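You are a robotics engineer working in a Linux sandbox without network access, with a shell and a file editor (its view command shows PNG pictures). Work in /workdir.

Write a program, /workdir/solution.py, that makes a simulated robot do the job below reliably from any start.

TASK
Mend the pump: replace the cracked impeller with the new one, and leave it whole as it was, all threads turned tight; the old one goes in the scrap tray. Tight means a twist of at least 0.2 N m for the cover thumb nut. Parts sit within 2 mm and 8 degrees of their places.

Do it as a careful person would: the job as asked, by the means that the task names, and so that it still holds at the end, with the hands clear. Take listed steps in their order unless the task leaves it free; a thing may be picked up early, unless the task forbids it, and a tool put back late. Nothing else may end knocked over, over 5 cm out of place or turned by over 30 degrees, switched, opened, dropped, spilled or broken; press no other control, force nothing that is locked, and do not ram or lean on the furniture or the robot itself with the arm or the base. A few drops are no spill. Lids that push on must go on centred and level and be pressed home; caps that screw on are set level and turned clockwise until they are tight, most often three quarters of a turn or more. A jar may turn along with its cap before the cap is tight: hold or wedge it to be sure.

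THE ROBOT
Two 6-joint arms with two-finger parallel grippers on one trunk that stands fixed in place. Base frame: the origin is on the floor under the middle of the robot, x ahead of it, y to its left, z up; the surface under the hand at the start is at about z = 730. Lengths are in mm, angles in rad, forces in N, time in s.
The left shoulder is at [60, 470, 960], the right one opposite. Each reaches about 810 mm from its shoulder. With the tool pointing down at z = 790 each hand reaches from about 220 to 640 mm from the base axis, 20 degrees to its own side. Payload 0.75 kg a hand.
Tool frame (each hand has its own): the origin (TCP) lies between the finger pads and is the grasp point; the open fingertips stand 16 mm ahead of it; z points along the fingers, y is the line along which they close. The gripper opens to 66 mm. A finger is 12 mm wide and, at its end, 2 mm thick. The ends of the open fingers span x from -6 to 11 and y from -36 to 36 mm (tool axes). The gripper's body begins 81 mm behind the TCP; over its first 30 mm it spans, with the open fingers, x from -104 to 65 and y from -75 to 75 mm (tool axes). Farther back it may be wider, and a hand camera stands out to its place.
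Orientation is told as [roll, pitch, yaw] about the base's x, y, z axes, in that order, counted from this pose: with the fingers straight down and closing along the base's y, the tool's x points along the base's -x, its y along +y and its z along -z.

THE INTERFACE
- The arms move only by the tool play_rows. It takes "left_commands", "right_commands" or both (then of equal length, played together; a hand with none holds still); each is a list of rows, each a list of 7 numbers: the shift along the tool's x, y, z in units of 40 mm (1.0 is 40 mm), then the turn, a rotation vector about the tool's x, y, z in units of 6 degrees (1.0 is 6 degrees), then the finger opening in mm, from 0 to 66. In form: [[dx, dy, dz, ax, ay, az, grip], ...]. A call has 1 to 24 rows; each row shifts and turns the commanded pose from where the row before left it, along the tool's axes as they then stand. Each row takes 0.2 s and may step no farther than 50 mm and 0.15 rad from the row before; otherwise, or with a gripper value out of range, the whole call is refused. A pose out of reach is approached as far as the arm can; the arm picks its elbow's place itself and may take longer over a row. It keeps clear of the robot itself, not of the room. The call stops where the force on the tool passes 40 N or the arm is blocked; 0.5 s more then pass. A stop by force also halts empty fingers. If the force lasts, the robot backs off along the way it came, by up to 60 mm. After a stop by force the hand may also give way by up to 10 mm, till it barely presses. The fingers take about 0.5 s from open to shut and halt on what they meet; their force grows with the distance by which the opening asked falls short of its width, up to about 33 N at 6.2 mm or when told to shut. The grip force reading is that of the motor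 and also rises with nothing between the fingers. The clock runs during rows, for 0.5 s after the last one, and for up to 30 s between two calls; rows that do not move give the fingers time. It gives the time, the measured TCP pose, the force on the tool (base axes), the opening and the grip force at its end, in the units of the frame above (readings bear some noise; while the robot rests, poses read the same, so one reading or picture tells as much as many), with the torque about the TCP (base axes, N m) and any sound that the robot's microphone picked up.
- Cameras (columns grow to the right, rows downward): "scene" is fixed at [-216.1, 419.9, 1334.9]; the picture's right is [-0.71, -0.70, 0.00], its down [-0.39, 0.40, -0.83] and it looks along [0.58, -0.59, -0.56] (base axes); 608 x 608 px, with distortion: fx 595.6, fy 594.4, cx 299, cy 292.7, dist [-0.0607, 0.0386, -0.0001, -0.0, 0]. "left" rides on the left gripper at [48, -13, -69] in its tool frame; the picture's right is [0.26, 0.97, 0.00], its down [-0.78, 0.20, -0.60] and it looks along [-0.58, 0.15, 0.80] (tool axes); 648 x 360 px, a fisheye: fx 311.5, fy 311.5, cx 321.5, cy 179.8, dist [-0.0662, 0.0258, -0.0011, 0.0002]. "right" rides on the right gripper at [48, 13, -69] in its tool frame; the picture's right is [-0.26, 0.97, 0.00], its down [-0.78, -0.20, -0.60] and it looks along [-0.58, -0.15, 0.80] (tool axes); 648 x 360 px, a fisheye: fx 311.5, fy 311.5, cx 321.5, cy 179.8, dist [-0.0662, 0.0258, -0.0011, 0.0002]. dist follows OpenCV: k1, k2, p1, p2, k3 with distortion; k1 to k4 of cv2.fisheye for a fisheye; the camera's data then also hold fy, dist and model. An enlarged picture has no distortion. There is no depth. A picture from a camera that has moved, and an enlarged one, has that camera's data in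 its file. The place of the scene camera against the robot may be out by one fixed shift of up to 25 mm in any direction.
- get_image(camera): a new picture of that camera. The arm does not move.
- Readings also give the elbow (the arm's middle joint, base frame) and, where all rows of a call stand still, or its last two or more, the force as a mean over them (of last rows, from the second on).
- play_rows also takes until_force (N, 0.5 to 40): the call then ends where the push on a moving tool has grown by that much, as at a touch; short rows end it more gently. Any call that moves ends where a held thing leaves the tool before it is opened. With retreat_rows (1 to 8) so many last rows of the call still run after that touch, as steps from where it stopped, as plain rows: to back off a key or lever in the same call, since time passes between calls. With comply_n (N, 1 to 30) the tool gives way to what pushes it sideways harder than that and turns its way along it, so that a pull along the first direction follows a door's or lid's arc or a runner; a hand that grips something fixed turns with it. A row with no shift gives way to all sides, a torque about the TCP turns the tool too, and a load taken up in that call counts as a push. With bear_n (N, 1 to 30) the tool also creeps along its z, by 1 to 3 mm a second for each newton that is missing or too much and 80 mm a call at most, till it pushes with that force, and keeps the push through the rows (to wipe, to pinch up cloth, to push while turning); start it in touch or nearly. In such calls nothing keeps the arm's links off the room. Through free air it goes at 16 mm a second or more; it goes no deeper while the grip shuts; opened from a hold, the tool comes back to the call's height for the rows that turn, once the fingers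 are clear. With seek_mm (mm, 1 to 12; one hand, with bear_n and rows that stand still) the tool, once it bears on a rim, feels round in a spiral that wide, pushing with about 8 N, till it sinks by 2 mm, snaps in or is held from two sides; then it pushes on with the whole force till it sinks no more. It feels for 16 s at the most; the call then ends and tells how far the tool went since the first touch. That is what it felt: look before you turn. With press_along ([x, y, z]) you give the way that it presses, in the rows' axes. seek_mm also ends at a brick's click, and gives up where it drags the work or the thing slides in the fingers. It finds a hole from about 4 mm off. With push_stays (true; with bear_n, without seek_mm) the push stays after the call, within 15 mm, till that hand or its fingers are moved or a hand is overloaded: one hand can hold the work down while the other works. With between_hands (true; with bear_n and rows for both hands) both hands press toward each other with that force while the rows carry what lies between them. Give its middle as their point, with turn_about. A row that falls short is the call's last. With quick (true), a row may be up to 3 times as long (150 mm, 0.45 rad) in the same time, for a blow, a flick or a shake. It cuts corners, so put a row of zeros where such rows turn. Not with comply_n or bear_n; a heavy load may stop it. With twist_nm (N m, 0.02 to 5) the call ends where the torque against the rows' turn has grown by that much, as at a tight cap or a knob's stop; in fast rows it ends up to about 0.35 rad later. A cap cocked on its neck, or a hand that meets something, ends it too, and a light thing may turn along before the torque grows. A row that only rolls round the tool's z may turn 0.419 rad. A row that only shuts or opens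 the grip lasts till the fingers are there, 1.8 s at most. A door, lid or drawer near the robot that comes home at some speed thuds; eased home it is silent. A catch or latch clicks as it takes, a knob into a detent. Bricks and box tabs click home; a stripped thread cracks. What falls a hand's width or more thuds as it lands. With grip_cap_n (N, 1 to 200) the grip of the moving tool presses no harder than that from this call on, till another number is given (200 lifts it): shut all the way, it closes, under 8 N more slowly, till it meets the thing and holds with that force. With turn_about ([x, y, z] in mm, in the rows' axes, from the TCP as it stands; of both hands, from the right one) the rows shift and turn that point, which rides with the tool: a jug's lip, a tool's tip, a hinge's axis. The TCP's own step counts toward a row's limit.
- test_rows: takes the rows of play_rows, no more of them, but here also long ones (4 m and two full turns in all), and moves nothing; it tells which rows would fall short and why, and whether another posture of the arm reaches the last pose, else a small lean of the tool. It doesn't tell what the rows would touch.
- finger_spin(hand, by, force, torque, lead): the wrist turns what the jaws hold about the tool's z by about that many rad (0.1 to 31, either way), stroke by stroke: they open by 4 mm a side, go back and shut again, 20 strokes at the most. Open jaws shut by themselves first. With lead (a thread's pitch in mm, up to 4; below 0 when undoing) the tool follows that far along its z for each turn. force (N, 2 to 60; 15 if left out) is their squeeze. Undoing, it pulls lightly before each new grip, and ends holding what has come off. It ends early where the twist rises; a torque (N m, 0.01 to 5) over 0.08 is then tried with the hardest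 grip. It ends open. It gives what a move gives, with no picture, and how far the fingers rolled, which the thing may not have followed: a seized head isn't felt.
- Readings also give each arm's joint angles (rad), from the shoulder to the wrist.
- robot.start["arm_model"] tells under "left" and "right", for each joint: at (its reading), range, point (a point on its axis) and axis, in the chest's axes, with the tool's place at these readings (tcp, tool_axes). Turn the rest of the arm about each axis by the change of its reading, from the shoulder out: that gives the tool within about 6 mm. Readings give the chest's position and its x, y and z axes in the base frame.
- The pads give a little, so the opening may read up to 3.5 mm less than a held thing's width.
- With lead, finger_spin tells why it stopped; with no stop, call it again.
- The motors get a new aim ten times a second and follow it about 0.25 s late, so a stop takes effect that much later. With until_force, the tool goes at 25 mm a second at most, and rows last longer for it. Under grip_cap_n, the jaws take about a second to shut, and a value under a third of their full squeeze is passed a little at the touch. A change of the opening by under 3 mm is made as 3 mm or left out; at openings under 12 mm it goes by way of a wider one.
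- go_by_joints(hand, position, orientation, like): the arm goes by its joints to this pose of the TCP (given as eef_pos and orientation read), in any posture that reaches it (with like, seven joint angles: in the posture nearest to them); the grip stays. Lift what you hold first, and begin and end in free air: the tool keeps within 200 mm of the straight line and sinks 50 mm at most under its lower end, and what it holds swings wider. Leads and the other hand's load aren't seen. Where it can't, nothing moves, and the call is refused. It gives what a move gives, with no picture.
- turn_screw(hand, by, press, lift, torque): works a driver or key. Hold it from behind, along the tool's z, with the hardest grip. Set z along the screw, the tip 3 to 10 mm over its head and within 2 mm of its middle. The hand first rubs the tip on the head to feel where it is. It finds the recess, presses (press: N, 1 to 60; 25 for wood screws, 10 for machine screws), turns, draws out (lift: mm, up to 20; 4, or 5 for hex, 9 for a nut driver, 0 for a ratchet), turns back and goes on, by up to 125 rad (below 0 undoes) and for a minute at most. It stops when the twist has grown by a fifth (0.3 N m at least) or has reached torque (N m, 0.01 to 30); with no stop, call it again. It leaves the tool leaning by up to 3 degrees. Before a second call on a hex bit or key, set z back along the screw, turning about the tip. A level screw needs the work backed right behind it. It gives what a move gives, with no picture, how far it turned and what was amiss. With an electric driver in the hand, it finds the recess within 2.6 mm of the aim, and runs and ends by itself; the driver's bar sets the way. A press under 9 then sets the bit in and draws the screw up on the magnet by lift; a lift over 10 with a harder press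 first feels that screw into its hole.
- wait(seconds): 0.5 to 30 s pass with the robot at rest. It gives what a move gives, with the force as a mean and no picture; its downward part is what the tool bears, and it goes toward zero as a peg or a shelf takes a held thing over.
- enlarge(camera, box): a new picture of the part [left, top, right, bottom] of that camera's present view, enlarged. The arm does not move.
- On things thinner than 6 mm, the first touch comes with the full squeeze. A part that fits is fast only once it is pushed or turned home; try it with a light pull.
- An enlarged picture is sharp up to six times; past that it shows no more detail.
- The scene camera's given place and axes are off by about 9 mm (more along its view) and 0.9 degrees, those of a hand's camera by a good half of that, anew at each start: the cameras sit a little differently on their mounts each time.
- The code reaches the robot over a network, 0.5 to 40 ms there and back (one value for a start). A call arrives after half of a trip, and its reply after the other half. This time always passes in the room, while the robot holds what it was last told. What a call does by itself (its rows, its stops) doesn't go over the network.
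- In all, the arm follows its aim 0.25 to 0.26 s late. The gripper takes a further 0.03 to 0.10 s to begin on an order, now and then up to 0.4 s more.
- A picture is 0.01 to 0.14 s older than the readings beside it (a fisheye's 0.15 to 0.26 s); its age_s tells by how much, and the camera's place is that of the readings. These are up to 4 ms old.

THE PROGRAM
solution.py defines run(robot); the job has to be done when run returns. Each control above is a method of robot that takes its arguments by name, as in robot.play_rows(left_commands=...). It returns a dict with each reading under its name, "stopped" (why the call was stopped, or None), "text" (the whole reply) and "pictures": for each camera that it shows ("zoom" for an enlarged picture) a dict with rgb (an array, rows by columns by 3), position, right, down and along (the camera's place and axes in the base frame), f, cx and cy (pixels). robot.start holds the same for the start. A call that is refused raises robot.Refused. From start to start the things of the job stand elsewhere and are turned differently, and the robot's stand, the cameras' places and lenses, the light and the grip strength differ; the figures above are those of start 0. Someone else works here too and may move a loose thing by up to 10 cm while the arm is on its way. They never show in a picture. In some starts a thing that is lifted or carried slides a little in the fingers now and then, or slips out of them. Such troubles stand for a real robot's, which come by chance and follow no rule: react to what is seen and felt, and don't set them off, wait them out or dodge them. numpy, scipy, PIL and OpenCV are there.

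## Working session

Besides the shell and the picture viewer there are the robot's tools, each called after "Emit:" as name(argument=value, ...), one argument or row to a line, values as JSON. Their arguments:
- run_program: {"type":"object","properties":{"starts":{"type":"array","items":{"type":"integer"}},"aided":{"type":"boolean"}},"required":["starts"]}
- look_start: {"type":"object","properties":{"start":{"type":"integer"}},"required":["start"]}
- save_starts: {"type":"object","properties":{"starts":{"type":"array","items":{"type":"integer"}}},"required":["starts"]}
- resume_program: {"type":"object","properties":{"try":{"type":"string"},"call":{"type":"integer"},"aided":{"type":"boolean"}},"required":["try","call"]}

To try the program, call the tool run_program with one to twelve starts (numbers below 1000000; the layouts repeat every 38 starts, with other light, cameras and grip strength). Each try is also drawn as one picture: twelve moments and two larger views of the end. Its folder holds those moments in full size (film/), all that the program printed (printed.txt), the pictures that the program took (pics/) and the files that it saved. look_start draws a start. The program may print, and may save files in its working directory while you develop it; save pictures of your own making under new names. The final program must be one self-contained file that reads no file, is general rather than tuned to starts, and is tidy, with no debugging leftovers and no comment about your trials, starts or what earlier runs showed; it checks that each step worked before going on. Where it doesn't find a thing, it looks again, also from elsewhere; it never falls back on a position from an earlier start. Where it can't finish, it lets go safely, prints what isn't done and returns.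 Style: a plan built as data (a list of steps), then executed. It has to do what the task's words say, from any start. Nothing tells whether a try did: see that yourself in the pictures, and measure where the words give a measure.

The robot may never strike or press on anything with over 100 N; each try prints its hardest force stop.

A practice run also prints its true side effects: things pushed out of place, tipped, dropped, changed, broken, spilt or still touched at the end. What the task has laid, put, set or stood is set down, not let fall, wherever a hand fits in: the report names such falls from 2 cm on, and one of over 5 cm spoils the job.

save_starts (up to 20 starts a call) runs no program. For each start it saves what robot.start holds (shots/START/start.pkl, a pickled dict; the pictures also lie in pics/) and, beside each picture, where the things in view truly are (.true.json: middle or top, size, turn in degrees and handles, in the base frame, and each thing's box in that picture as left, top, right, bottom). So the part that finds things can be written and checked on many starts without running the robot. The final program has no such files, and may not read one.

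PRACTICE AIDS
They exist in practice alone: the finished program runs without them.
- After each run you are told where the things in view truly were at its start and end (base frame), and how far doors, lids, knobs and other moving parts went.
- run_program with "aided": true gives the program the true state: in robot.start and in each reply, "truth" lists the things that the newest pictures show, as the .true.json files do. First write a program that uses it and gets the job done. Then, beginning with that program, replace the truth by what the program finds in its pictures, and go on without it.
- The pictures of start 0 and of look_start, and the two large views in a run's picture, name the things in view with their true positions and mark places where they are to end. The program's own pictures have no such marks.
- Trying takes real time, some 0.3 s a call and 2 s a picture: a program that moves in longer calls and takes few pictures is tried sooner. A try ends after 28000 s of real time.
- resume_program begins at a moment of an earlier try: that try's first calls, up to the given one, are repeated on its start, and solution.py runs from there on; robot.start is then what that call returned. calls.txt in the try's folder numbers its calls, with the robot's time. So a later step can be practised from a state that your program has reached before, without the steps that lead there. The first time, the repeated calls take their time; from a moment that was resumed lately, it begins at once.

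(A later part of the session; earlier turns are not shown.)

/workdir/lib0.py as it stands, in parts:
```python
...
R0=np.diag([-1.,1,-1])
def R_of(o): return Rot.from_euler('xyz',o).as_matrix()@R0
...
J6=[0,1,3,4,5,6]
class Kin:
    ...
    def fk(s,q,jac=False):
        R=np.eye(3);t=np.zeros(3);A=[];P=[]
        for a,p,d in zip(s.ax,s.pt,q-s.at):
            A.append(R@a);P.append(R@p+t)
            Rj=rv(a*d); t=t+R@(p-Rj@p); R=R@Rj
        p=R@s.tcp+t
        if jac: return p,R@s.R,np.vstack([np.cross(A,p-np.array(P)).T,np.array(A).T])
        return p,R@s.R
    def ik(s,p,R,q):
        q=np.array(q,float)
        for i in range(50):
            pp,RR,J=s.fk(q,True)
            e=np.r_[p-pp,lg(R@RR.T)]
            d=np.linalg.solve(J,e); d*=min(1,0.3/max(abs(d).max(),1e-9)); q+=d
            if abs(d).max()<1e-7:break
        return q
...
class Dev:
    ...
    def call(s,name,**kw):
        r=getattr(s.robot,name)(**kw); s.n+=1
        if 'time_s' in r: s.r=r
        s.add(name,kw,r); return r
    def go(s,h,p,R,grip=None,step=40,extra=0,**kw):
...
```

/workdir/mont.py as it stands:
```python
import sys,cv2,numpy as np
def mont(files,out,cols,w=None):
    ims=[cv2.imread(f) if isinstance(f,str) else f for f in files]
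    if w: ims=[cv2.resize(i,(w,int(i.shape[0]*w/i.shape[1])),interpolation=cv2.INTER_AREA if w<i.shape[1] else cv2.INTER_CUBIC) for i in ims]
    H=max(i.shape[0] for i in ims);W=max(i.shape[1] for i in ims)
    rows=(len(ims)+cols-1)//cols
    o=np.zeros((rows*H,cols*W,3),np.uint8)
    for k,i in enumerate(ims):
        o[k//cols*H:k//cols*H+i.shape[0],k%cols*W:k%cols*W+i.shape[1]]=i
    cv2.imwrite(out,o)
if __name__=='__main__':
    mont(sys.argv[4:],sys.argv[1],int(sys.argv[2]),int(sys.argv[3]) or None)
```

Emit:
run_program(
  starts=[2,0,11],
  aided=true,
)

```text
start 2: the program ran to its end; ended at 87 s after 100 calls; force stops 0; side effects: none; picture: runs/007_start2/film.png
truly, at the start (base frame, mm): new impeller middle [253.0, -212.0, 752.0], turned -68.0 degrees; pump cover middle [400.0, -5.0, 821.0], turned -90.0 degrees; cover thumb nut middle [400.0, 49.0, 822.0], turned -90.0 degrees; cover thumb nut middle [400.0, -59.0, 822.0], turned -90.0 degrees; pump scrap top [422.0, 145.0, 734.0], turned -56.0 degrees; scrap tray middle [422.0, 145.0, 741.0], turned -56.0 degrees; leaflet middle [677.0, -108.0, 856.0], turned -99.0 degrees
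truly, at the end (base frame, mm): new impeller middle [253.0, -212.0, 752.0], turned -68.0 degrees; pump cover middle [400.0, -5.0, 821.0], turned -90.0 degrees; cover thumb nut middle [400.0, 49.0, 822.0], turned -90.0 degrees; cover thumb nut middle [400.0, -59.0, 822.0], turned -90.0 degrees; pump scrap top [422.0, 145.0, 734.0], turned -56.0 degrees; black lead boot middle [475.0, -431.0, 754.0], turned 0.0 degrees; red lead boot middle [475.0, -493.0, 754.0], turned 0.0 degrees; scrap tray middle [422.0, 145.0, 741.0], turned -56.0 degrees; red lead boot middle [475.0, -555.0, 754.0], turned 0.0 degrees
8.8, 885.0] o [ -0.11 -10.31 -54.32] F [7.7, -9.3, -1.5] M [0.18, 0.19, 0.02] g 65.9 0.1 stop None
[400.  -5. 880.] t 13.6 p [399.1, -4.5, 885.9] o [  0.11 -14.9  -54.32] F [-6.8, 8.1, 0.6] M [0.16, 0.2, -0.01] g 65.9 0.0 stop None
[330.15  92.58 930.  ] t 15.3 p [330.3, 90.5, 921.0] o [  0.11   0.8  -54.32] F [5.5, -9.3, -2.1] M [-0.17, -0.08, 0.03] g 65.9 0.0 stop None
[399.91  81.02 900.  ] t 16.9 p [397.9, 81.0, 905.8] o [  0.29  -0.29 -74.2 ] F [-7.6, 8.1, -1.3] M [-0.12, -0.1, 0.03] g 65.9 0.0 stop None
[318.6   22.82 900.  ] t 18.9 p [319.3, 24.0, 905.6] o [  0.11  -0.29 -34.32] F [-1.1, 2.6, 1.1] M [0.12, 0.12, -0.01] g 65.9 0.0 stop None
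[370.9   35.66 870.  ] t 20.4 p [370.4, 34.2, 875.3] o [  0.17  -0.11 -54.43] F [-7.3, 8.4, 0.2] M [0.05, 0.06, 0.01] g 65.9 0.0 stop None
[370.9   35.66 900.  ] t 21.6 p [370.4, 34.3, 892.8] o [  0.23   1.03 -54.43] F [-3.3, 3.8, -3.0] M [-0.18, -0.11, 0.01] g 65.9 0.0 stop None
[370.49 -45.36 930.  ] t 47.4 p [371.8, -46.9, 933.6] o [ 0.11 -0.11 53.51] F [-8.0, -10.8, -2.6] M [0.13, -0.16, -0.01] g 65.9 0.1 stop None
[370.49 -45.36 900.  ] t 48.6 p [372.1, -45.1, 908.6] o [ 0.11 -0.52 53.63] F [1.3, 1.8, 2.9] M [-0.16, 0.06, -0.02] g 65.9 0.1 stop None
[370.49 -45.36 900.  ] t 50.5 p [371.2, -45.7, 902.6] o [-0.11 -0.17 93.62] F [-1.9, -1.7, 0.7] M [0.09, -0.05, -0.03] g 65.9 0.0 stop None
[370.49 -45.36 900.  ] t 53.5 p [371.5, -45.3, 903.3] o [ 0.   -0.11 13.92] F [-1.0, -1.9, 0.8] M [-0.08, 0.14, 0.01] g 65.9 0.1 stop None
[376.39 -37.29 900.  ] t 55.7 p [375.2, -36.5, 885.0] o [ -0.29 -10.31  53.8 ] F [7.9, 10.7, 0.5] M [-0.19, 0.07, 0.01] g 65.9 0.1 stop None
[400.  -5. 880.] t 57.0 p [396.8, -6.0, 881.8] o [ -0.11 -14.78  53.8 ] F [-7.0, -9.4, -0.5] M [-0.14, -0.01, -0.03] g 65.9 0.0 stop None
[ 329.17 -101.87  930.  ] t 58.8 p [329.2, -99.1, 916.6] o [ 0.    0.97 53.69] F [5.9, 8.0, -2.0] M [0.13, -0.08, -0.01] g 65.9 0.1 stop None
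[318.32 -31.99 900.  ] t 60.4 p [318.8, -32.8, 903.0] o [ 0.    0.   34.09] F [-5.7, -10.3, -1.5] M [0.11, -0.02, 0.02] g 65.9 0.1 stop None
[399.05 -91.02 900.  ] t 62.4 p [398.1, -90.6, 902.0] o [ 0.11 -0.11 73.68] F [-2.7, -2.5, 0.1] M [-0.18, 0.1, -0.03] g 65.9 0.0 stop None
[370.49 -45.36 870.  ] t 63.9 p [369.8, -47.5, 874.2] o [ 0.11  0.11 53.92] F [-7.2, -9.0, 0.2] M [-0.13, 0.03, 0.08] g 65.9 0.0 stop None
[370.49 -45.36 900.  ] t 65.2 p [369.6, -48.0, 889.9] o [ 0.11  1.32 53.86] F [-2.2, -3.2, -3.2] M [0.11, -0.08, -0.03] g 65.9 0.0 stop None
real 146.57955026626587

start 0: the program ran to its end; ended at 88 s after 100 calls; force stops 0; side effects: none; picture: runs/007_start0/film.png
truly, at the start (base frame, mm): new impeller middle [271.0, -202.0, 752.0], turned 128.0 degrees; pump cover middle [350.0, 45.0, 821.0], turned -90.0 degrees; cover thumb nut middle [350.0, 99.0, 822.0], turned -90.0 degrees; cover thumb nut middle [350.0, -9.0, 822.0], turned -90.0 degrees; pump scrap top [340.0, 195.0, 734.0], turned -90.0 degrees; scrap tray middle [340.0, 195.0, 741.0], turned -90.0 degrees; leaflet middle [639.0, 18.0, 856.0], turned -82.0 degrees; black lead boot middle [425.0, -381.0, 754.0], turned 0.0 degrees; black coil lead middle [540.0, -381.0, 752.0]
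truly, at the end (base frame, mm): new impeller middle [271.0, -202.0, 752.0], turned 128.0 degrees; pump cover middle [350.0, 45.0, 821.0], turned -90.0 degrees; cover thumb nut middle [350.0, 99.0, 822.0], turned -90.0 degrees; cover thumb nut middle [350.0, -9.0, 822.0], turned -90.0 degrees; pump scrap top [340.0, 195.0, 734.0], turned -90.0 degrees; black lead boot middle [425.0, -381.0, 754.0], turned 0.0 degrees; red lead boot middle [425.0, -443.0, 754.0], turned 0.0 degrees; scrap tray middle [340.0, 195.0, 741.0], turned -90.0 degrees; red lead boot middle [425.0, -505.0, 754.0], turned 0.0 degrees; black coil lead middle [540.0, -381.0, 752.0]; red spark plug lead middle [558.0, -443.0, 750.0]
 p [328.2, 79.2, 890.3] o [  0.11 -10.49 -55.58] F [6.4, -8.9, -0.3] M [0.13, 0.13, 0.02] g 66.0 0.1 stop None
[350.  45. 880.] t 14.2 p [349.0, 46.9, 883.0] o [  0.   -14.9  -55.98] F [-5.1, 7.8, 0.0] M [0.15, 0.08, 0.0] g 66.0 0.0 stop None
[282.36 144.12 930.  ] t 15.9 p [284.5, 142.3, 924.3] o [  0.11   0.69 -55.63] F [4.7, -6.2, -1.5] M [-0.14, -0.04, -0.03] g 66.0 0.1 stop None
[351.85 131.   900.  ] t 17.5 p [349.8, 130.1, 904.2] o [  0.06  -0.11 -75.8 ] F [-6.4, 6.7, -0.5] M [-0.1, -0.01, 0.02] g 66.0 0.2 stop None
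[269.24  74.64 900.  ] t 19.5 p [270.4, 76.3, 902.9] o [  0.23  -0.29 -35.58] F [-1.9, 5.2, 0.0] M [-0.06, -0.03, 0.01] g 66.0 0.0 stop None
[321.82  86.3  870.  ] t 21.0 p [318.5, 86.3, 873.1] o [  0.17   0.   -55.52] F [-3.7, 5.2, 0.9] M [0.1, 0.16, 0.02] g 66.0 0.1 stop None
[321.82  86.3  900.  ] t 22.2 p [317.5, 88.9, 886.4] o [  0.29   1.89 -55.58] F [-0.4, 0.4, -4.7] M [-0.17, -0.04, 0.08] g 66.0 0.1 stop None
[325.47   1.43 930.  ] t 47.7 p [326.1, -1.0, 933.2] o [-0.17 -0.17 60.5 ] F [-6.5, -13.0, -2.1] M [0.21, -0.11, -0.02] g 66.0 0.0 stop None
[325.47   1.43 900.  ] t 48.9 p [327.0, 1.1, 907.5] o [-0.23 -0.57 60.68] F [1.3, 2.0, 1.9] M [-0.27, 0.13, 0.0] g 66.0 0.1 stop None
[325.47   1.43 900.  ] t 50.9 p [326.8, 0.4, 904.7] o [ -0.4   -0.11 100.32] F [-5.2, -7.8, -0.7] M [0.19, -0.12, -0.05] g 66.0 0.0 stop None
[325.47   1.43 900.  ] t 53.8 p [326.9, 0.9, 904.2] o [ 0.11 -0.52 21.08] F [0.5, -0.6, 1.3] M [-0.1, 0.03, 0.04] g 66.0 0.1 stop None
[330.37  10.15 900.  ] t 56.0 p [329.1, 9.5, 885.6] o [ -0.23 -10.31  60.68] F [5.2, 10.9, -1.0] M [-0.23, 0.08, -0.01] g 66.0 0.0 stop None
[350.  45. 880.] t 57.4 p [348.5, 42.9, 883.4] o [ -0.23 -14.9   60.73] F [-5.8, -10.0, -0.6] M [-0.23, 0.09, -0.01] g 66.0 0.0 stop None
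[291.12 -59.56 930.  ] t 59.2 p [292.8, -59.6, 920.2] o [-0.23  0.92 60.62] F [3.2, 6.9, -1.4] M [0.21, -0.18, 0.02] g 66.0 0.1 stop None
[272.09   8.54 900.  ] t 60.8 p [273.8, 7.7, 904.5] o [ 0.   -0.69 40.51] F [-4.9, -11.3, -1.7] M [0.23, -0.12, 0.05] g 66.0 0.1 stop None
[359.22 -40.53 900.  ] t 62.7 p [357.6, -42.2, 898.1] o [ 0.11  0.17 80.79] F [-1.8, -2.6, -0.9] M [-0.09, -0.04, 0.0] g 66.0 0.0 stop None
[325.47   1.43 870.  ] t 64.3 p [327.5, -1.1, 874.7] o [-0.11 -0.11 60.68] F [-6.2, -11.5, -0.4] M [0.05, -0.09, 0.04] g 66.0 0.0 stop None
[325.47   1.43 900.  ] t 65.5 p [326.2, -0.3, 890.7] o [-0.11  0.97 60.62] F [-1.4, -3.1, -1.6] M [0.13, -0.06, 0.02] g 66.0 0.0 stop None
real 153.8125400543213

start 11: the program ran to its end; ended at 86 s after 100 calls; force stops 0; side effects: none; picture: runs/007_start11/film.png
truly, at the start (base frame, mm): new impeller middle [409.0, -118.0, 752.0], turned -52.0 degrees; pump cover middle [400.0, 45.0, 821.0], turned -90.0 degrees; cover thumb nut middle [400.0, 99.0, 822.0], turned -90.0 degrees; cover thumb nut middle [400.0, -9.0, 822.0], turned -90.0 degrees; pump scrap top [289.0, -95.0, 734.0], turned 0.0 degrees; scrap tray middle [289.0, -95.0, 741.0], turned 0.0 degrees; black lead boot middle [475.0, -381.0, 754.0], turned 0.0 degrees; leaflet middle [660.0, -23.0, 856.0], turned -75.0 degrees
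truly, at the end (base frame, mm): new impeller middle [409.0, -118.0, 752.0], turned -52.0 degrees; pump cover middle [400.0, 45.0, 821.0], turned -90.0 degrees; cover thumb nut middle [400.0, 99.0, 822.0], turned -90.0 degrees; cover thumb nut middle [400.0, -9.0, 822.0], turned -90.0 degrees; pump scrap top [289.0, -95.0, 734.0], turned 0.0 degrees; black lead boot middle [475.0, -381.0, 754.0], turned 0.0 degrees; red lead boot middle [475.0, -443.0, 754.0], turned 0.0 degrees; red lead boot middle [475.0, -505.0, 754.0], turned 0.0 degrees; scrap tray middle [289.0, -95.0, 741.0], turned 0.0 degrees; black coil lead middle [590.0, -381.0, 752.0]
2 p [375.3, 76.5, 886.8] o [ -0.4  -10.31 -51.22] F [7.5, -9.9, -0.8] M [0.14, 0.16, 0.03] g 65.9 0.0 stop None
[400.  45. 880.] t 13.6 p [399.5, 47.0, 882.7] o [ -0.11 -14.5  -51.11] F [-6.2, 8.2, 0.1] M [0.16, 0.13, 0.02] g 65.9 0.0 stop None
[325.04 138.7  930.  ] t 15.3 p [324.5, 136.8, 918.1] o [ -0.11   0.63 -51.11] F [6.3, -8.4, -0.4] M [-0.18, -0.11, 0.0] g 65.9 0.0 stop None
[395.31 130.9  900.  ] t 16.9 p [391.4, 129.4, 902.9] o [  0.    -0.52 -71.1 ] F [-7.8, 7.6, -1.6] M [-0.18, -0.14, 0.05] g 65.9 0.0 stop None
[317.23  68.43 900.  ] t 18.8 p [317.1, 70.6, 903.7] o [ -0.11  -0.23 -31.17] F [-5.1, 7.9, -1.8] M [-0.11, -0.05, 0.01] g 65.9 0.1 stop None
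[368.77  84.04 870.  ] t 20.3 p [365.7, 84.1, 874.0] o [ -0.17   0.11 -51.22] F [-7.5, 8.3, 1.0] M [0.2, 0.09, -0.02] g 65.9 0.0 stop None
[368.77  84.04 900.  ] t 21.5 p [364.1, 86.1, 883.5] o [ -0.17   1.89 -51.28] F [-0.2, 0.1, -3.9] M [-0.2, -0.12, 0.01] g 65.9 0.1 stop None
[372.45   3.27 930.  ] t 46.5 p [373.1, 2.8, 932.7] o [-0.11 -0.29 56.09] F [-9.7, -14.7, -3.8] M [0.21, -0.07, -0.01] g 65.9 0.1 stop None
[372.45   3.27 900.  ] t 47.6 p [372.2, 1.2, 895.8] o [-0.11  0.52 56.32] F [4.0, 5.5, 0.6] M [-0.1, 0.12, 0.01] g 65.9 0.1 stop None
[372.45   3.27 900.  ] t 49.6 p [372.8, 2.1, 898.3] o [-0.11  0.29 96.43] F [-3.3, -4.8, -1.1] M [0.08, -0.01, -0.02] g 65.9 0.0 stop None
[372.45   3.27 900.  ] t 52.5 p [372.7, 2.3, 898.4] o [-0.29  0.   16.73] F [-2.3, -5.6, -1.6] M [0.09, -0.01, 0.05] g 65.9 0.0 stop None
[377.96  11.62 900.  ] t 54.6 p [377.6, 9.3, 882.8] o [ -0.29 -10.2   56.38] F [6.4, 9.1, -0.7] M [-0.17, 0.03, -0.01] g 65.9 0.2 stop None
[400.  45. 880.] t 56.0 p [400.5, 42.4, 882.5] o [ -0.17 -15.07  56.61] F [-9.1, -14.3, -2.1] M [0.21, -0.1, 0.02] g 65.9 0.1 stop None
[333.89 -55.14 930.  ] t 57.7 p [336.1, -54.6, 916.1] o [-0.11  1.2  56.49] F [7.6, 9.9, -1.1] M [0.14, -0.16, -0.03] g 65.9 0.1 stop None
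[319.71  14.13 900.  ] t 59.3 p [320.3, 14.8, 900.8] o [ 0.   -0.52 36.9 ] F [-6.8, -13.9, -1.7] M [0.12, -0.16, 0.01] g 65.9 0.0 stop None
[403.16 -40.97 900.  ] t 61.2 p [401.7, -41.0, 897.4] o [-0.11  0.06 76.6 ] F [-2.1, -1.9, 0.0] M [-0.03, 0.11, -0.02] g 65.9 0.0 stop None
[372.45   3.27 870.  ] t 62.8 p [373.0, 1.8, 871.6] o [-0.11 -0.11 56.61] F [-9.4, -12.6, -1.4] M [0.22, -0.05, 0.03] g 65.9 0.0 stop None
[372.45   3.27 900.  ] t 63.9 p [373.2, 2.6, 899.2] o [-0.11  0.23 56.49] F [-8.6, -13.0, -3.1] M [0.18, -0.07, 0.03] g 65.9 0.1 stop None
real 146.76206970214844
```

```bash
cd /workdir; ls runs
```

```text
002_start1
004_start2
005_start2
006_start2
007_start0
007_start11
007_start2
```

```bash
cd /workdir; python3 mont.py v/m.png 3 0 $(ls runs/007_start2/pics/*_left.png | tail -11)  $(ls runs/007_start11/pics/*_right.png | tail -1); cat > an1.py <<'E'
from lib0 import *
import sys
np.set_printoptions(precision=1,suppress=True,linewidth=200)
L=pickle.load(open(sys.argv[1]+'/log.pkl','rb'))
h=sys.argv[2]
K=Kin(L[0]['r'],h); print(K.ax,K.pt,K.tcp)
qp=None
for e in L:
    if e['name']!='play_rows' or h+'_commands' not in e['kw']: continue
    r=e['r']; q=np.array(r[h+'_joint angles'])[J6]
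    qm=K.ik(np.array(r[h+'_eef_pos']),R_of(r[h+'_orientation']),q)
    qc=K.ik(*e['cmd'][h],q)
    p,R,J=K.fk(q,True); J=J.copy(); J[:3]/=1000
    tau=J.T@np.r_[r[h+'_ft_force'],r[h+'_moment']]
    if qp is not None: print(e['n'],'dqc',(qc-qcp)*1e3,'dq',(q-qp)*1e3,'e',(qc-q)*1e3,'tau',np.round(tau*10,1),'fkerr',round(float(np.linalg.norm(p-r[h+'_eef_pos'])),1))
    qp=q;qcp=qc
E
python3 an1.py runs/007_start2 left
```

```text
[[ 0.   0.  -1. ]
 [ 0.8  0.6  0. ]
 [ 0.8  0.6  0. ]
 [-0.6  0.8  0.1]
 [ 0.8  0.6  0. ]
 [ 0.  -0.   1. ]] [[  60.   470.   912. ]
 [  60.   470.   960. ]
 [ 153.8  349.3 1224.9]
 [ 275.4  193.  1196.9]
 [ 336.1  114.8 1182.9]
 [ 335.3  115.9 1078.1]] [334.7 116.9 983.1]
4 dqc [ -0.   17.4  69.7  -0.  -87.   -0. ] dq [ -2.  16.  57.   0. -79.  -7.] e [ 3.6 11.2  4.2  2.1 -1.9  1.2] tau [  3.3 -17.1 -13.4   1.2  -2.3   0.1] fkerr 0.9
6 dqc [ -0.    0.   -0.1   0.5  -0.2 698. ] dq [  0.   8.  -2.   2.   4. 697.] e [ 3.6  3.2  6.1  0.6 -6.1  2.2] tau [-1.3 -2.9  0.3 -0.5  2.7 -0.1] fkerr 0.6
8 dqc [    0.1    -0.1     0.2    -1.     -0.1 -1396. ] dq [    2.     0.     2.     0.    -2. -1390.] e [ 1.6  3.1  4.3 -0.4 -4.2 -3.8] tau [-0.6  4.4 20.  -0.5 15.3  0.2] fkerr 0.9
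10 dqc [  -0.  -118.7  225.7    0.5 -316.3  698. ] dq [  -2.  -82.  218.    3. -312.  692.] e [  3.6 -33.6  12.1  -2.9  -8.5   2.2] tau [ -4.6   1.7 -27.   -0.9 -20.6   0.3] fkerr 0.3
12 dqc [   0.   135.5 -164.9   -0.   -22.9   -0. ] dq [   5.   93. -157.   -6.  -18.    6.] e [ -1.4   8.9   4.1   3.1 -13.4  -3.8] tau [ 4.9  6.8 28.2  2.1 22.5  0.1] fkerr 0.2
14 dqc [  -0.  -301.5  324.2    0.   239.1    0. ] dq [   2. -269.  321.    0.  222.    0.] e [ -3.4 -23.6   7.3   3.1   3.7  -3.8] tau [  4.    3.8 -26.6   2.1 -23.4   0.3] fkerr 0.3
16 dqc [ -96.9  213.5 -257.7   -0.4   44.1 -445.9] dq [ -98.  173. -240.    1.   47. -443.] e [ -2.3  16.9 -10.4   1.7   0.8  -6.7] tau [ 1.8 11.2 31.8  0.9 20.6  0.3] fkerr 0.8
18 dqc [193.8   0.1  -0.1   0.7   0.  891.8] dq [190.   9. -13.  -1.   9. 887.] e [ 1.5  8.   2.5  3.4 -8.1 -1.9] tau [-1.7 -2.5  5.8 -0.3  7.2 -0.1] fkerr 0.8
20 dqc [ -96.9   98.2  -74.2   -0.4  -23.9 -445.9] dq [ -92.  103.  -85.    0.  -18. -444.] e [ -3.4   3.2  13.4   3.1 -14.1  -3.8] tau [ 5.6  9.  30.1  2.3 22.9  0.1] fkerr 0.4
22 dqc [  0.  -27.  -53.2   0.   80.2   0. ] dq [  0.   0. -58.   0.  77.   0.] e [ -3.4 -23.8  18.2   3.1 -10.9  -3.8] tau [ 2.5 17.3 19.3  1.1  7.8  0.1] fkerr 0.2
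24 dqc [ -9.5 -25.4  43.   14.8 -23.   19. ] dq [ -7.  -7.  37.  13. -21.  14.] e [ -5.9 -42.2  24.1   4.9 -13.    1.2] tau [  3.4  -4.2 -34.1   0.3 -27.6  -0.5] fkerr 0.9
25 dqc [  6.1  39.1 -55.  -11.1  17.  -43.9] dq [  0.  -6. -35.  -7.   6. -33.] e [ 0.2  2.9  4.2  0.7 -1.9 -9.7] tau [ 1.3  6.3 25.   0.9 18.6  0.1] fkerr 0.7
26 dqc [  9.7 -14.3  18.5   1.1  -0.2  39.8] dq [ 9.  2. -5. -3.  6. 25.] e [  0.9 -13.3  27.7   4.8  -8.1   5.1] tau [  2.1 -13.3 -17.8   1.1 -10.9  -0.4] fkerr 0.3
27 dqc [ -8.2  -2.    0.3  -3.1   4.4 -16.8] dq [-2.  0. 10.  0.  0. -4.] e [ -5.3 -15.3  17.9   1.7  -3.7  -7.6] tau [  3.2  -7.7 -19.9   1.7 -14.4   0.2] fkerr 0.5
28 dqc [  6.2  -7.3   8.7   2.2 -12.4   4.1] dq [ -2.   0.  16.   3. -12.  -7.] e [  2.9 -22.6  10.6   0.9  -4.1   3.4] tau [ -1.3  -6.6 -23.8  -0.8 -17.1  -0.1] fkerr 0.9
29 dqc [-15.2   0.1  -7.6   3.    1.4   4.5] dq [-9.  0. -2. -1.  0.  5.] e [ -3.3 -22.5   5.1   4.8  -2.7   2.9] tau [-2.6 18.7 17.1 -1.4  6.2  0.3] fkerr 1.0
30 dqc [ 12.5 -12.3  18.1  -8.9  15.9  -7.5] dq [ 9. -2. 14. -7.  9.  0.] e [  0.2 -32.8   9.1   2.9   4.2  -4.6] tau [ -1.9  -2.7 -30.1  -0.1 -27.3   0.5] fkerr 0.9
31 dqc [-13.1  18.5 -37.9  -2.3  23.7 -20.8] dq [ -9.   0. -28.   0.  30. -20.] e [ -3.8 -14.3  -0.8   0.5  -2.1  -5.4] tau [ 2.4 10.8 16.   1.5  8.1  0.3] fkerr 0.7
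32 dqc [  11.9   70.8 -121.4   11.9   57.4   -7. ] dq [   2.   51. -125.   12.   57.  -13.] e [ 6.1  5.5  2.8  0.4 -1.7  0.6] tau [-0.9 12.  30.  -1.2 22.5 -0.1] fkerr 0.8
33 dqc [ 23.8 -36.8 110.2 -40.9 -63.5  66.4] dq [ 28.   5.  97. -40. -56.  61.] e [  1.9 -36.3  16.   -0.5  -9.2   6. ] tau [ -1.6  -3.  -31.2  -0.9 -26.9  -0.3] fkerr 0.6
34 dqc [-67.6 -72.7  82.7  67.7 -79.1 -71.8] dq [-63. -75.  86.  61. -76. -64.] e [ -2.7 -34.   12.7   6.2 -12.3  -1.8] tau [  1.3  -4.  -32.4   0.3 -25.8   0.1] fkerr 0.5
35 dqc [  34.6   40.2 -104.6  -28.6   70.4   46.9] dq [ 25.  -3. -82. -16.  54.  38.] e [ 6.9  9.2 -9.9 -6.4  4.2  7.2] tau [-2.9  8.4 26.6 -1.3 19.7 -0.3] fkerr 0.3
36 dqc [-11.3  21.7  26.8 -21.1 -36.6 -60.8] dq [ -4.  28.  -4. -28. -16. -50.] e [ -0.4   2.9  20.9   0.5 -16.5  -3.6] tau [  0.9 -13.1  -2.6   0.9   5.5   0.1] fkerr 0.6
37 dqc [ -8.9 -21.5 -12.7  59.1  67.8   6.2] dq [-7.  0. 14. 53. 37. -4.] e [ -2.3 -18.6  -5.8   6.6  14.3   6.6] tau [  4.2  -1.9 -27.2   1.6 -25.6  -0.1] fkerr 0.4
38 dqc [ 30.9   5.5  23.4 -45.  -36.6  42.1] dq [ 21.   1.   7. -35. -13.  37.] e [  7.6 -14.1  10.6  -3.3  -9.3  11.7] tau [ -2.8  -8.3 -22.2  -0.5 -15.1  -0.3] fkerr 0.5
39 dqc [ 32.6  22.6 -53.5 -15.3  45.5  10.5] dq [ 37.   0. -42. -21.  35.  24.] e [ 3.2  8.5 -0.9  2.3  1.2 -1.8] tau [-3.7 12.  30.3 -0.7 21.3 -0.1] fkerr 0.6
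40 dqc [-31.9 -42.   83.2  31.7 -73.  -16.2] dq [-23.   2.  70.  28. -64. -12.] e [ -5.7 -35.5  12.3   6.   -7.8  -6. ] tau [  0.4  -4.4 -31.7  -0.1 -25.5   0. ] fkerr 0.3
41 dqc [  0.5  17.9 -28.1 -24.2  25.9  22.8] dq [ -2.  -3. -10. -18.  14.  14.] e [ -3.2 -14.6  -5.8  -0.2   4.1   2.8] tau [ 5.1 14.4 16.7  2.4  6.8 -0.3] fkerr 0.5
42 dqc [ -9.4  -4.1   1.5   5.3   7.9 -35.9] dq [-10.   0.  -4.   4.   8. -28.] e [ -2.6 -18.7  -0.3   1.1   4.   -5.1] tau [ 3.9 20.3 20.6  0.9  7.4 -0.2] fkerr 0.3
43 dqc [  7.9   5.1   3.6   2.1 -15.6  17.4] dq [ 0.  0. -2.  0. -5.  7.] e [  5.3 -13.7   5.4   3.2  -6.6   5.2] tau [-5.   3.5  2.6 -2.2  1.8 -0. ] fkerr 0.5
44 dqc [-3.5 -3.1 -3.6  4.5  8.9  3. ] dq [0. 0. 0. 5. 2. 5.] e [  1.8 -16.8   1.7   2.7   0.3   3.3] tau [ 2.9 17.3 15.9  0.5  4.6  0. ] fkerr 0.1
45 dqc [  3.7  36.5 -74.2  -1.2  40.6   3.1] dq [  0.   8. -62.   0.  33.   4.] e [  5.6  11.7 -10.5   1.4   8.    2.4] tau [-0.8 11.9 29.9 -0.7 21.3 -0.3] fkerr 0.6
46 dqc [  2.6 -18.9  98.5 -16.1 -97.4  28.6] dq [  3.   6.  76. -10. -87.  22.] e [  5.2 -13.2  12.   -4.7  -2.4   8.9] tau [  3.7  -4.8 -14.6   1.7 -10.1  -0.2] fkerr 0.7
47 dqc [ -4.6 -19.1 -14.3  15.6  45.2 -38.3] dq [  0.  -2.  -1.   5.  37. -22.] e [  0.6 -30.2  -1.3   6.    5.8  -7.3] tau [ 4.5 25.3 18.3  1.3  2.6  0. ] fkerr 0.4
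48 dqc [  6.1  20.6 -15.9  -5.8  -1.3   6.8] dq [ 6.  0. -7.  0. -2.  0.] e [  0.7  -9.6 -10.2   0.1   6.5  -0.5] tau [-0.2 14.9 22.4  0.2 12.5  0.2] fkerr 0.6
49 dqc [  -6.1  -42.  -149.7    4.9  189.4   -2.3] dq [   0.  -21. -149.    0.  188.    0.] e [ -5.4 -30.6 -10.9   5.1   7.9  -2.7] tau [ 6.5 20.1  8.8  1.8 -3.1  0. ] fkerr 0.2
50 dqc [ -386.3 -1120.5  1153.2     0.4   -32.8   563.2] dq [ -398. -1150.  1142.    12.   -31.   544.] e [ 6.3 -1.2  0.3 -6.5  6.2 16.5] tau [  2.   -2.8 -21.    1.3 -13.4  -0. ] fkerr 0.2
51 dqc [-0.  0. -0.  0. -0. -0.] dq [-4. -4.  3.  0.  2.  0.] e [10.3  2.8 -2.7 -6.5  4.2 16.5] tau [  1.5  -0.9 -18.4   1.3 -13.6   0.2] fkerr 0.1
```

View /workdir/v/m.png

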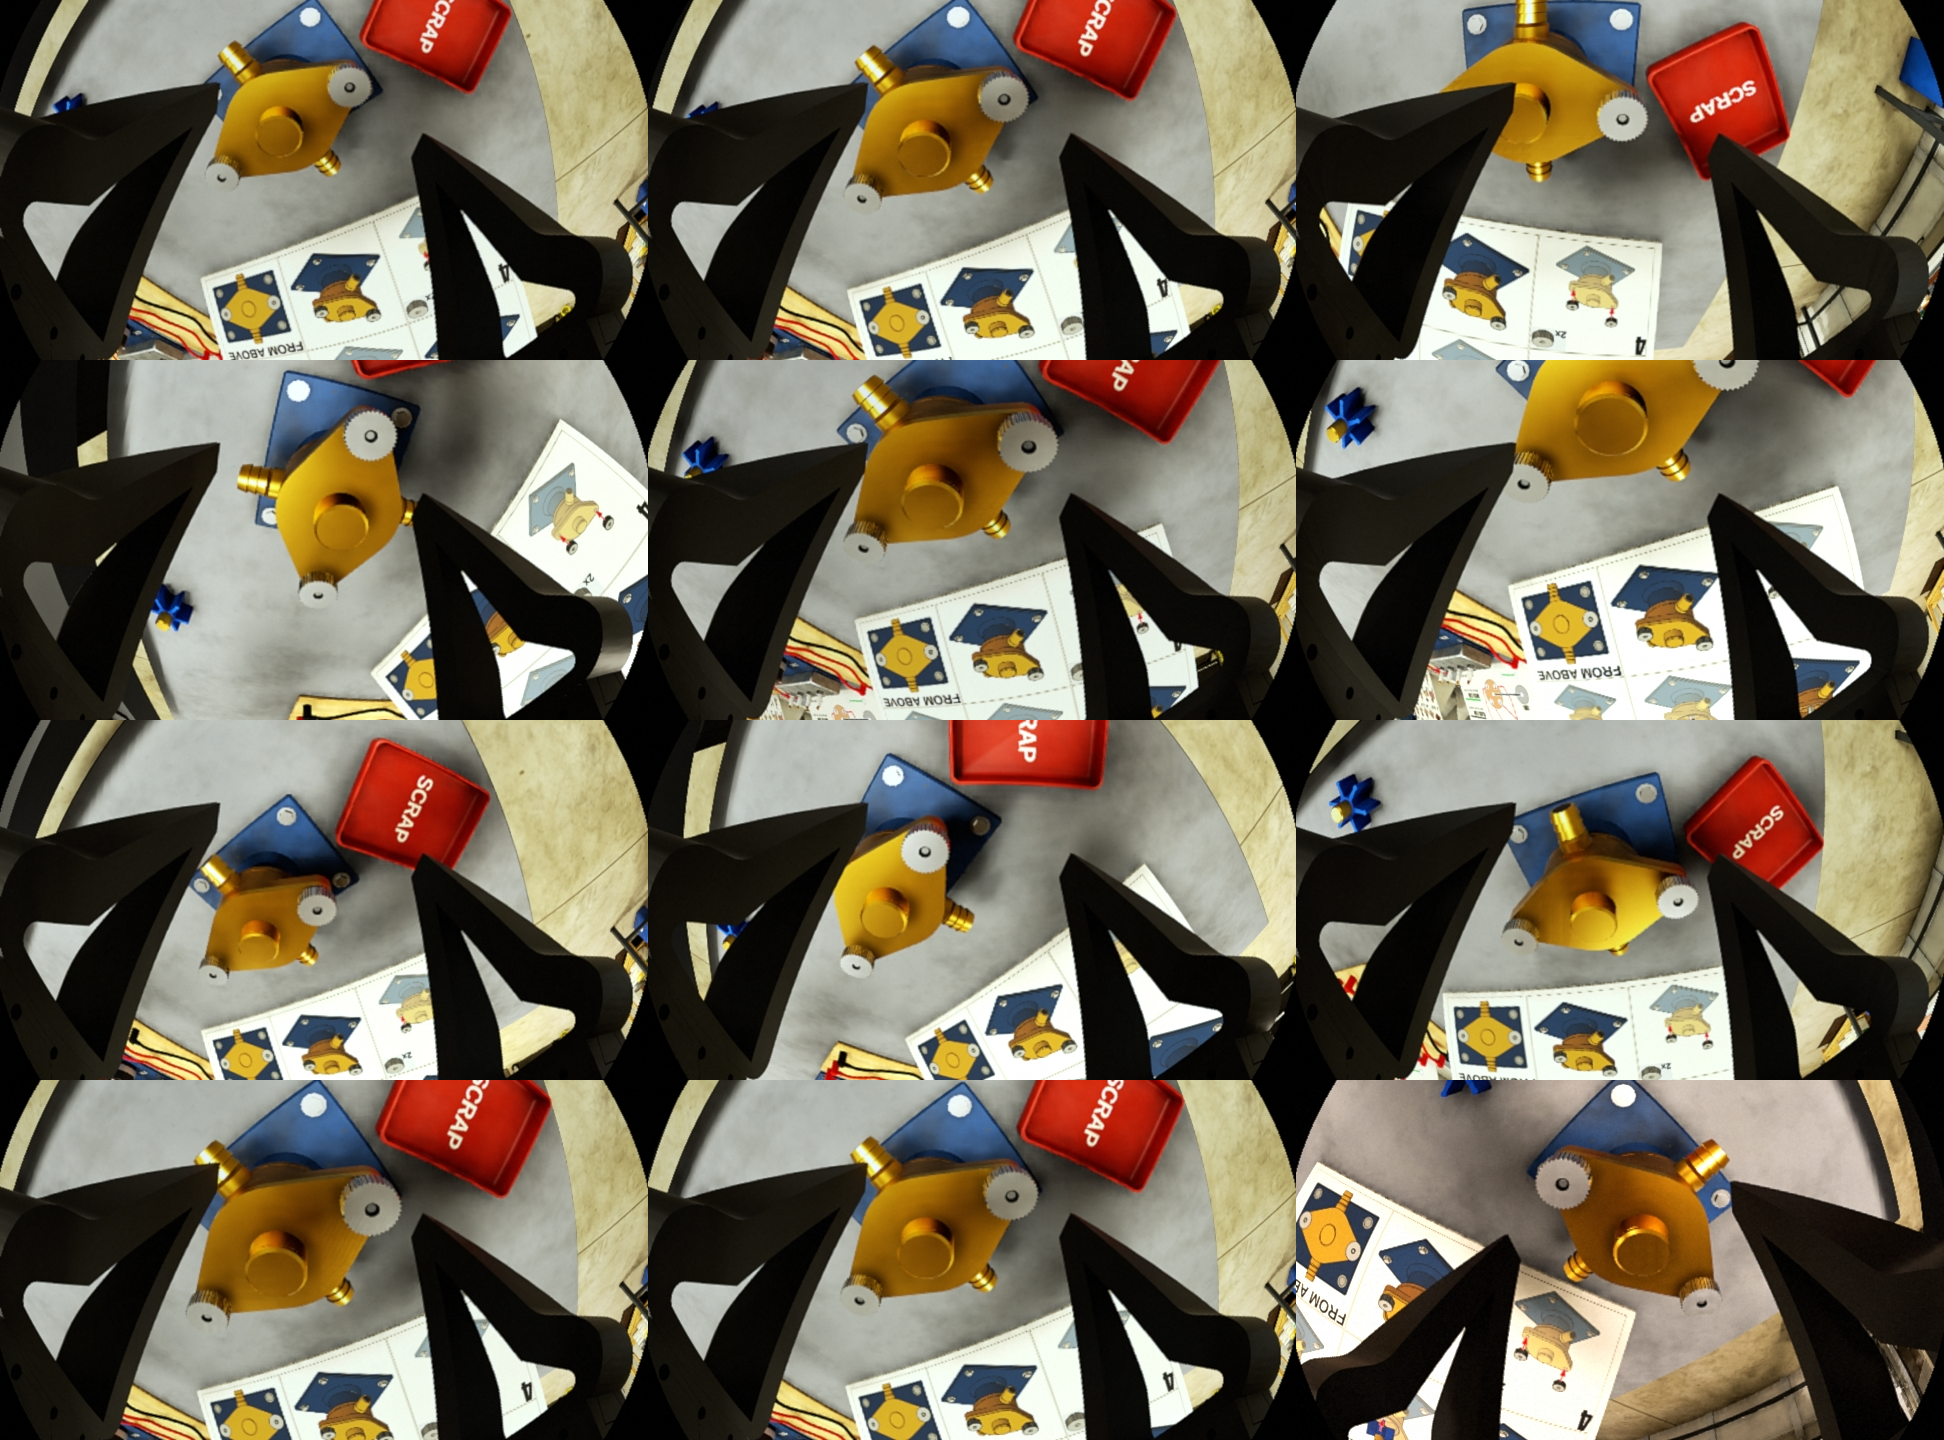

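```bash
cd /workdir; python3 mont.py v/m1.png 7 280 shots/{12..37}/pics/000_scene.png; python3 mont.py v/m2.png 6 324 shots/{0..37}/pics/000_right.png
```

```text
(no output)
```

View /workdir/v/m1.png

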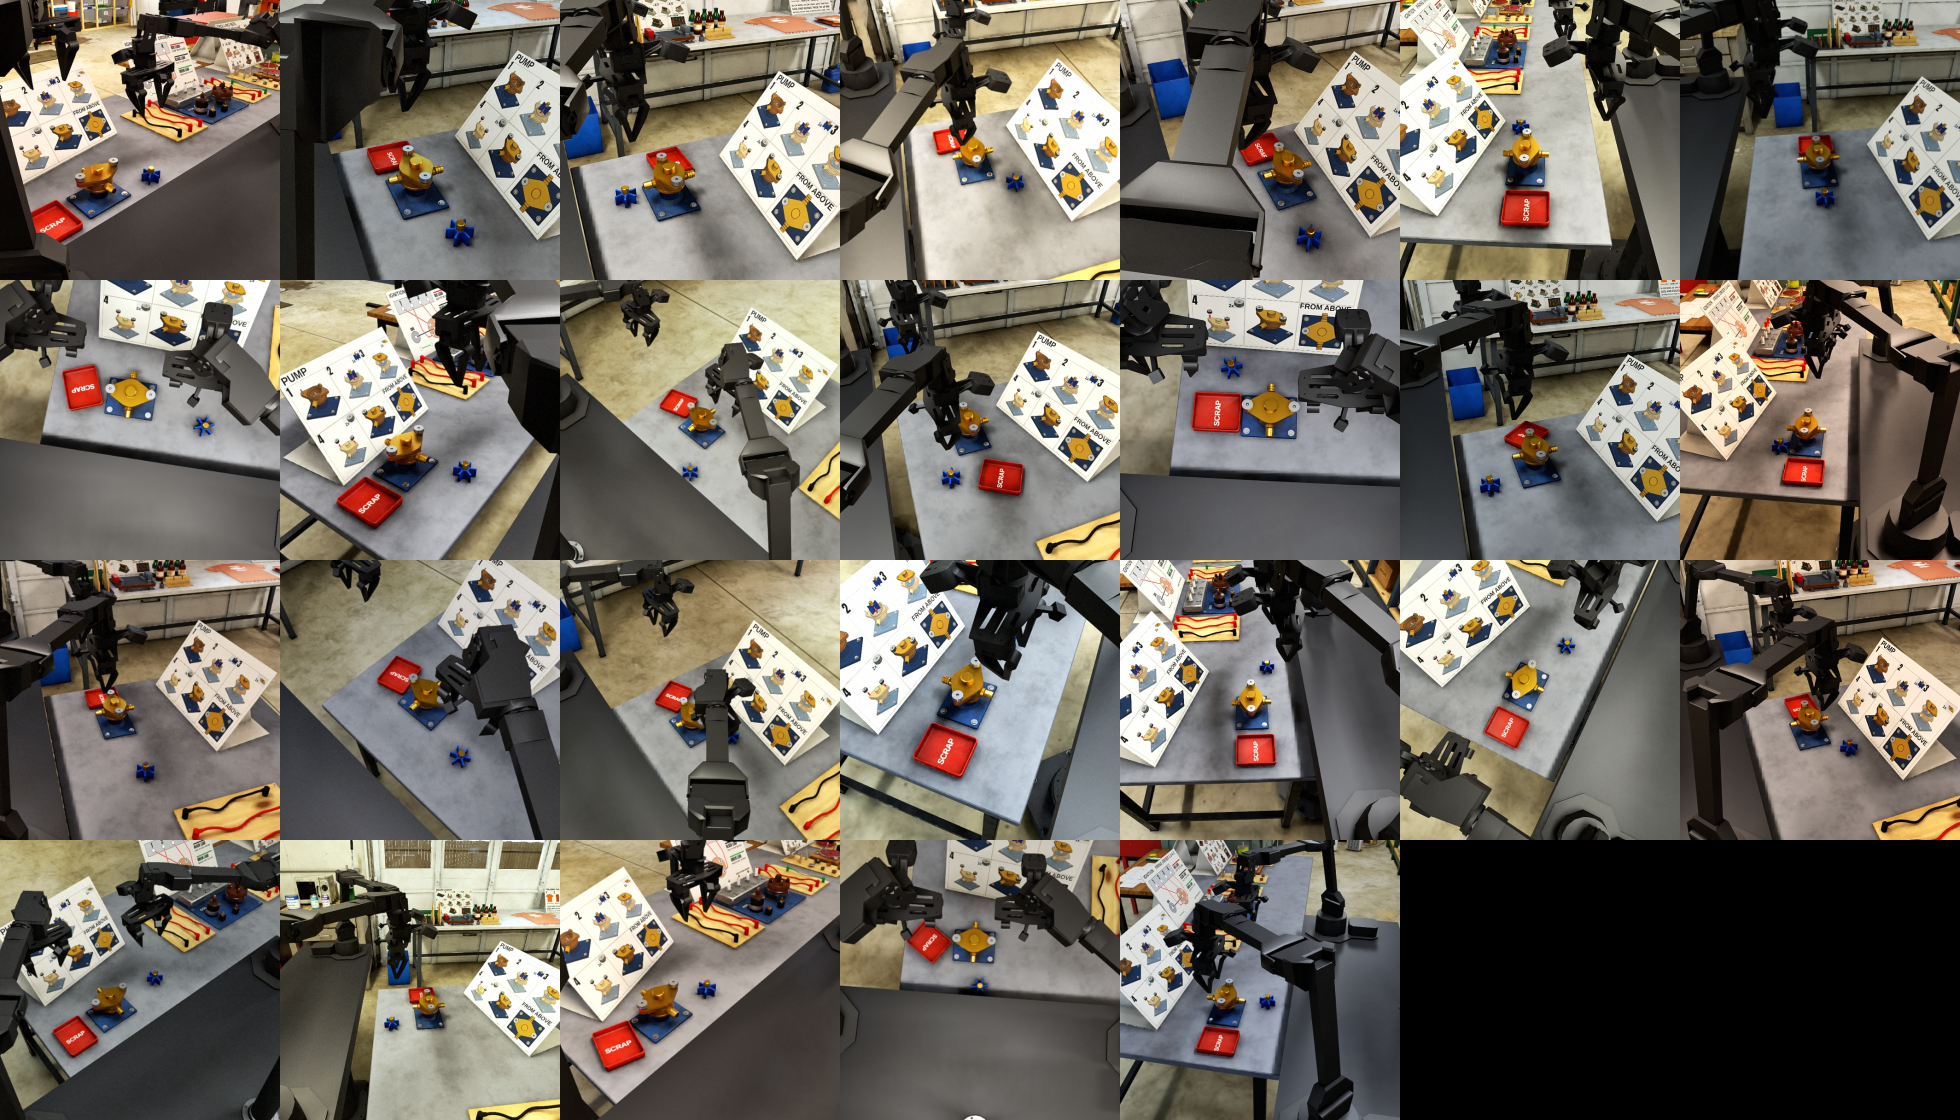

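View /workdir/v/m2.png

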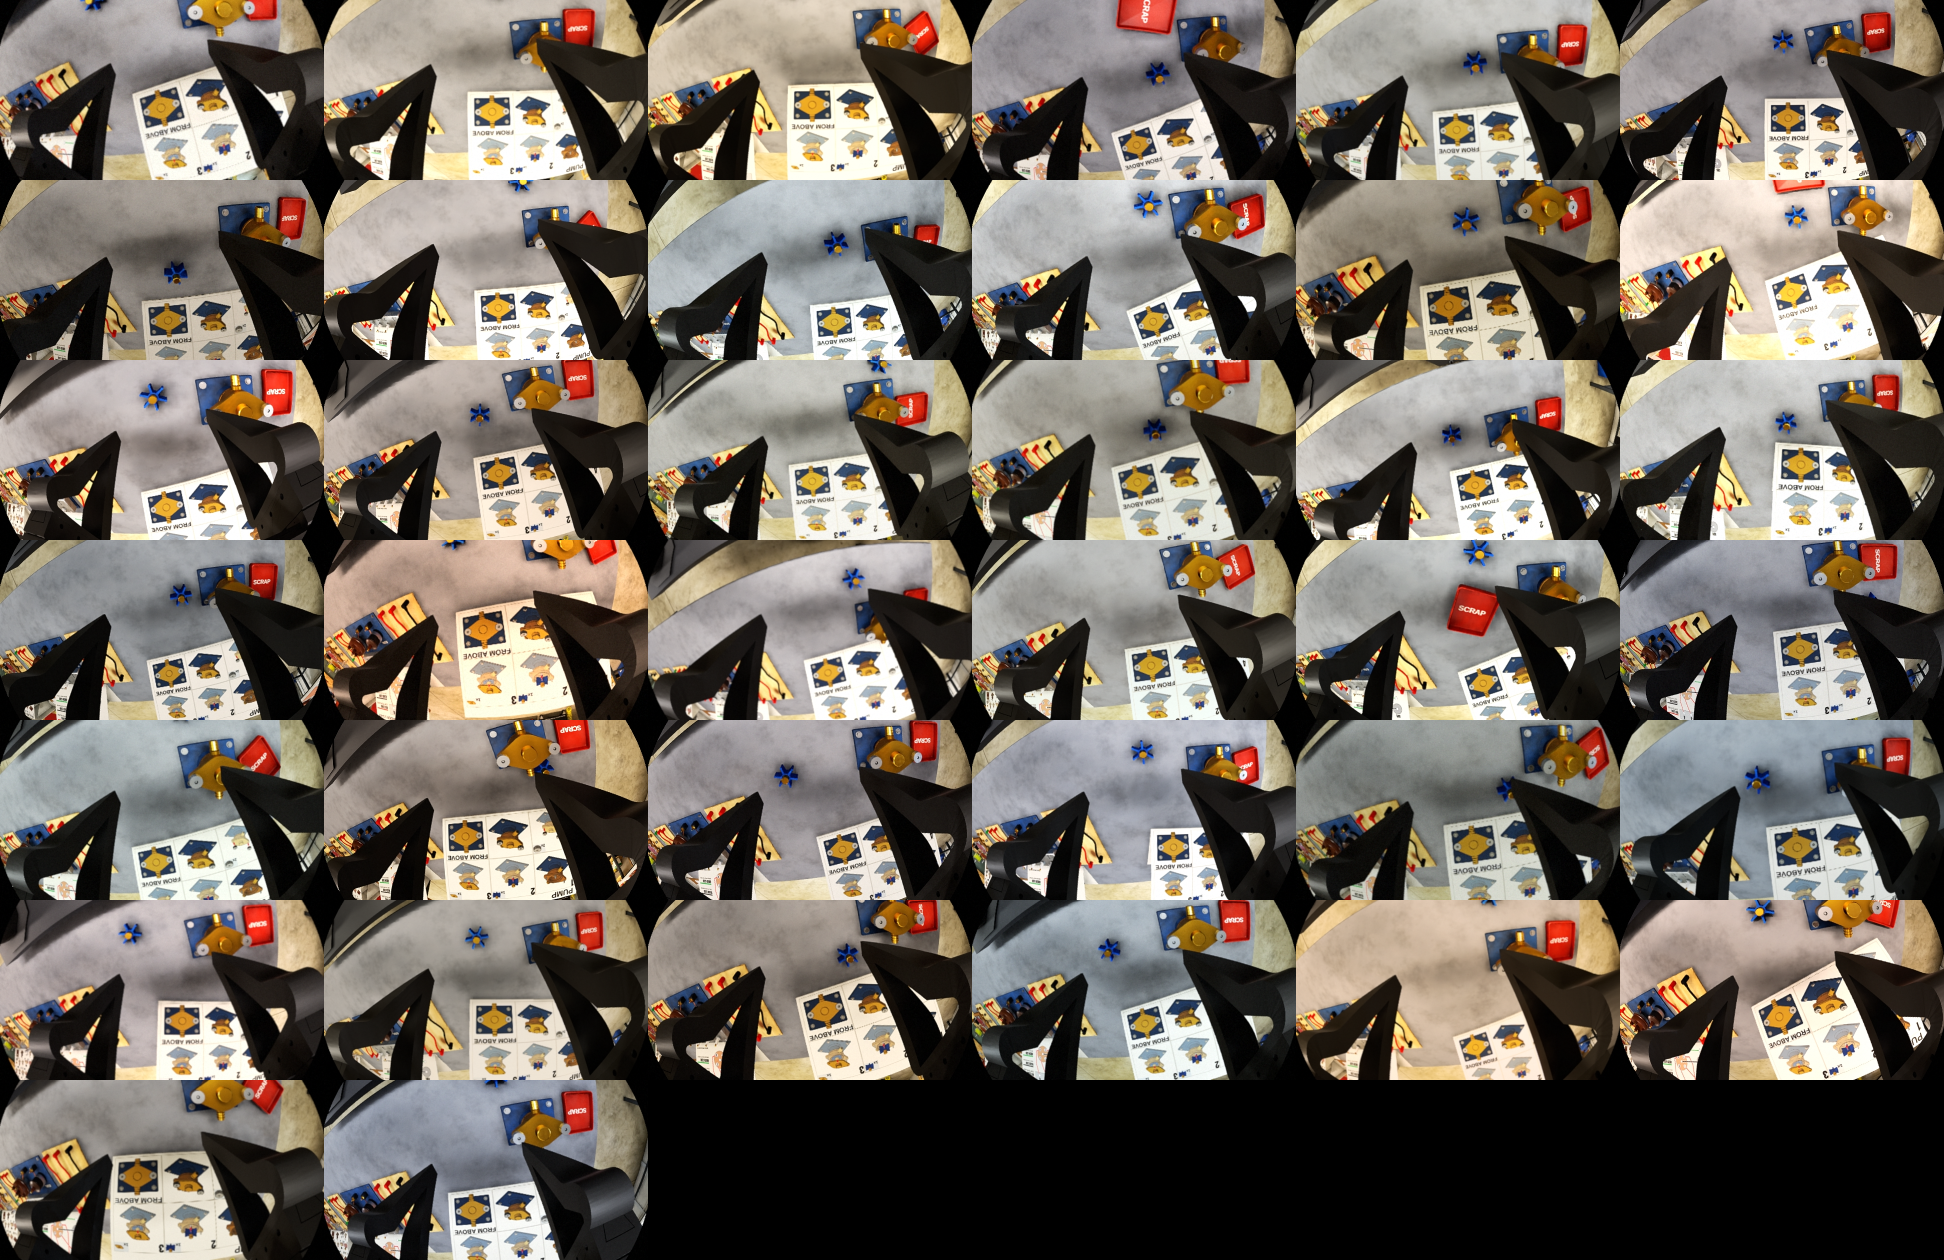

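```bash
cd /workdir; cat lib0.py > solution.py; cat >> solution.py <<'E'
def run(robot):
    D=Dev(robot)
    T={t['name']:np.array(t['centre']) for t in D.r['truth'] if 'centre' in t}
    c=robot.start['pictures']['scene']
    for h,sg in (('left',1),('right',-1)):
        D.go(h,[300,sg*420,1050],R0)
    for n,rad,dz in (('pump cover',85,-40),('pump cover',72,0),('new impeller',40,0),('scrap tray',85,0)):
        d=T[n]+[0,0,dz]-c['position']; z=d@c['along']; u=c['cx']+c['f']*(d@c['right'])/z; v=c['cy']+c['f']*(d@c['down'])/z; r=rad*c['f']/z
        D.call('enlarge',camera='scene',box=[max(0,int(u-r)),max(0,int(v-r)),min(607,int(u+r)),min(607,int(v+r))])
    D.call('get_image',camera='scene')
    for g in (40,26,18,0):
        r=D.call('play_rows',left_commands=[[0,0,0,0,0,0,g]]*3,right_commands=[[0,0,0,0,0,0,g]]*3)
        print(g,r['left_opening'],r['right_opening'],r['left_finger_force'])
        D.call('get_image',camera='left')
E
```

```text
(no output)
```

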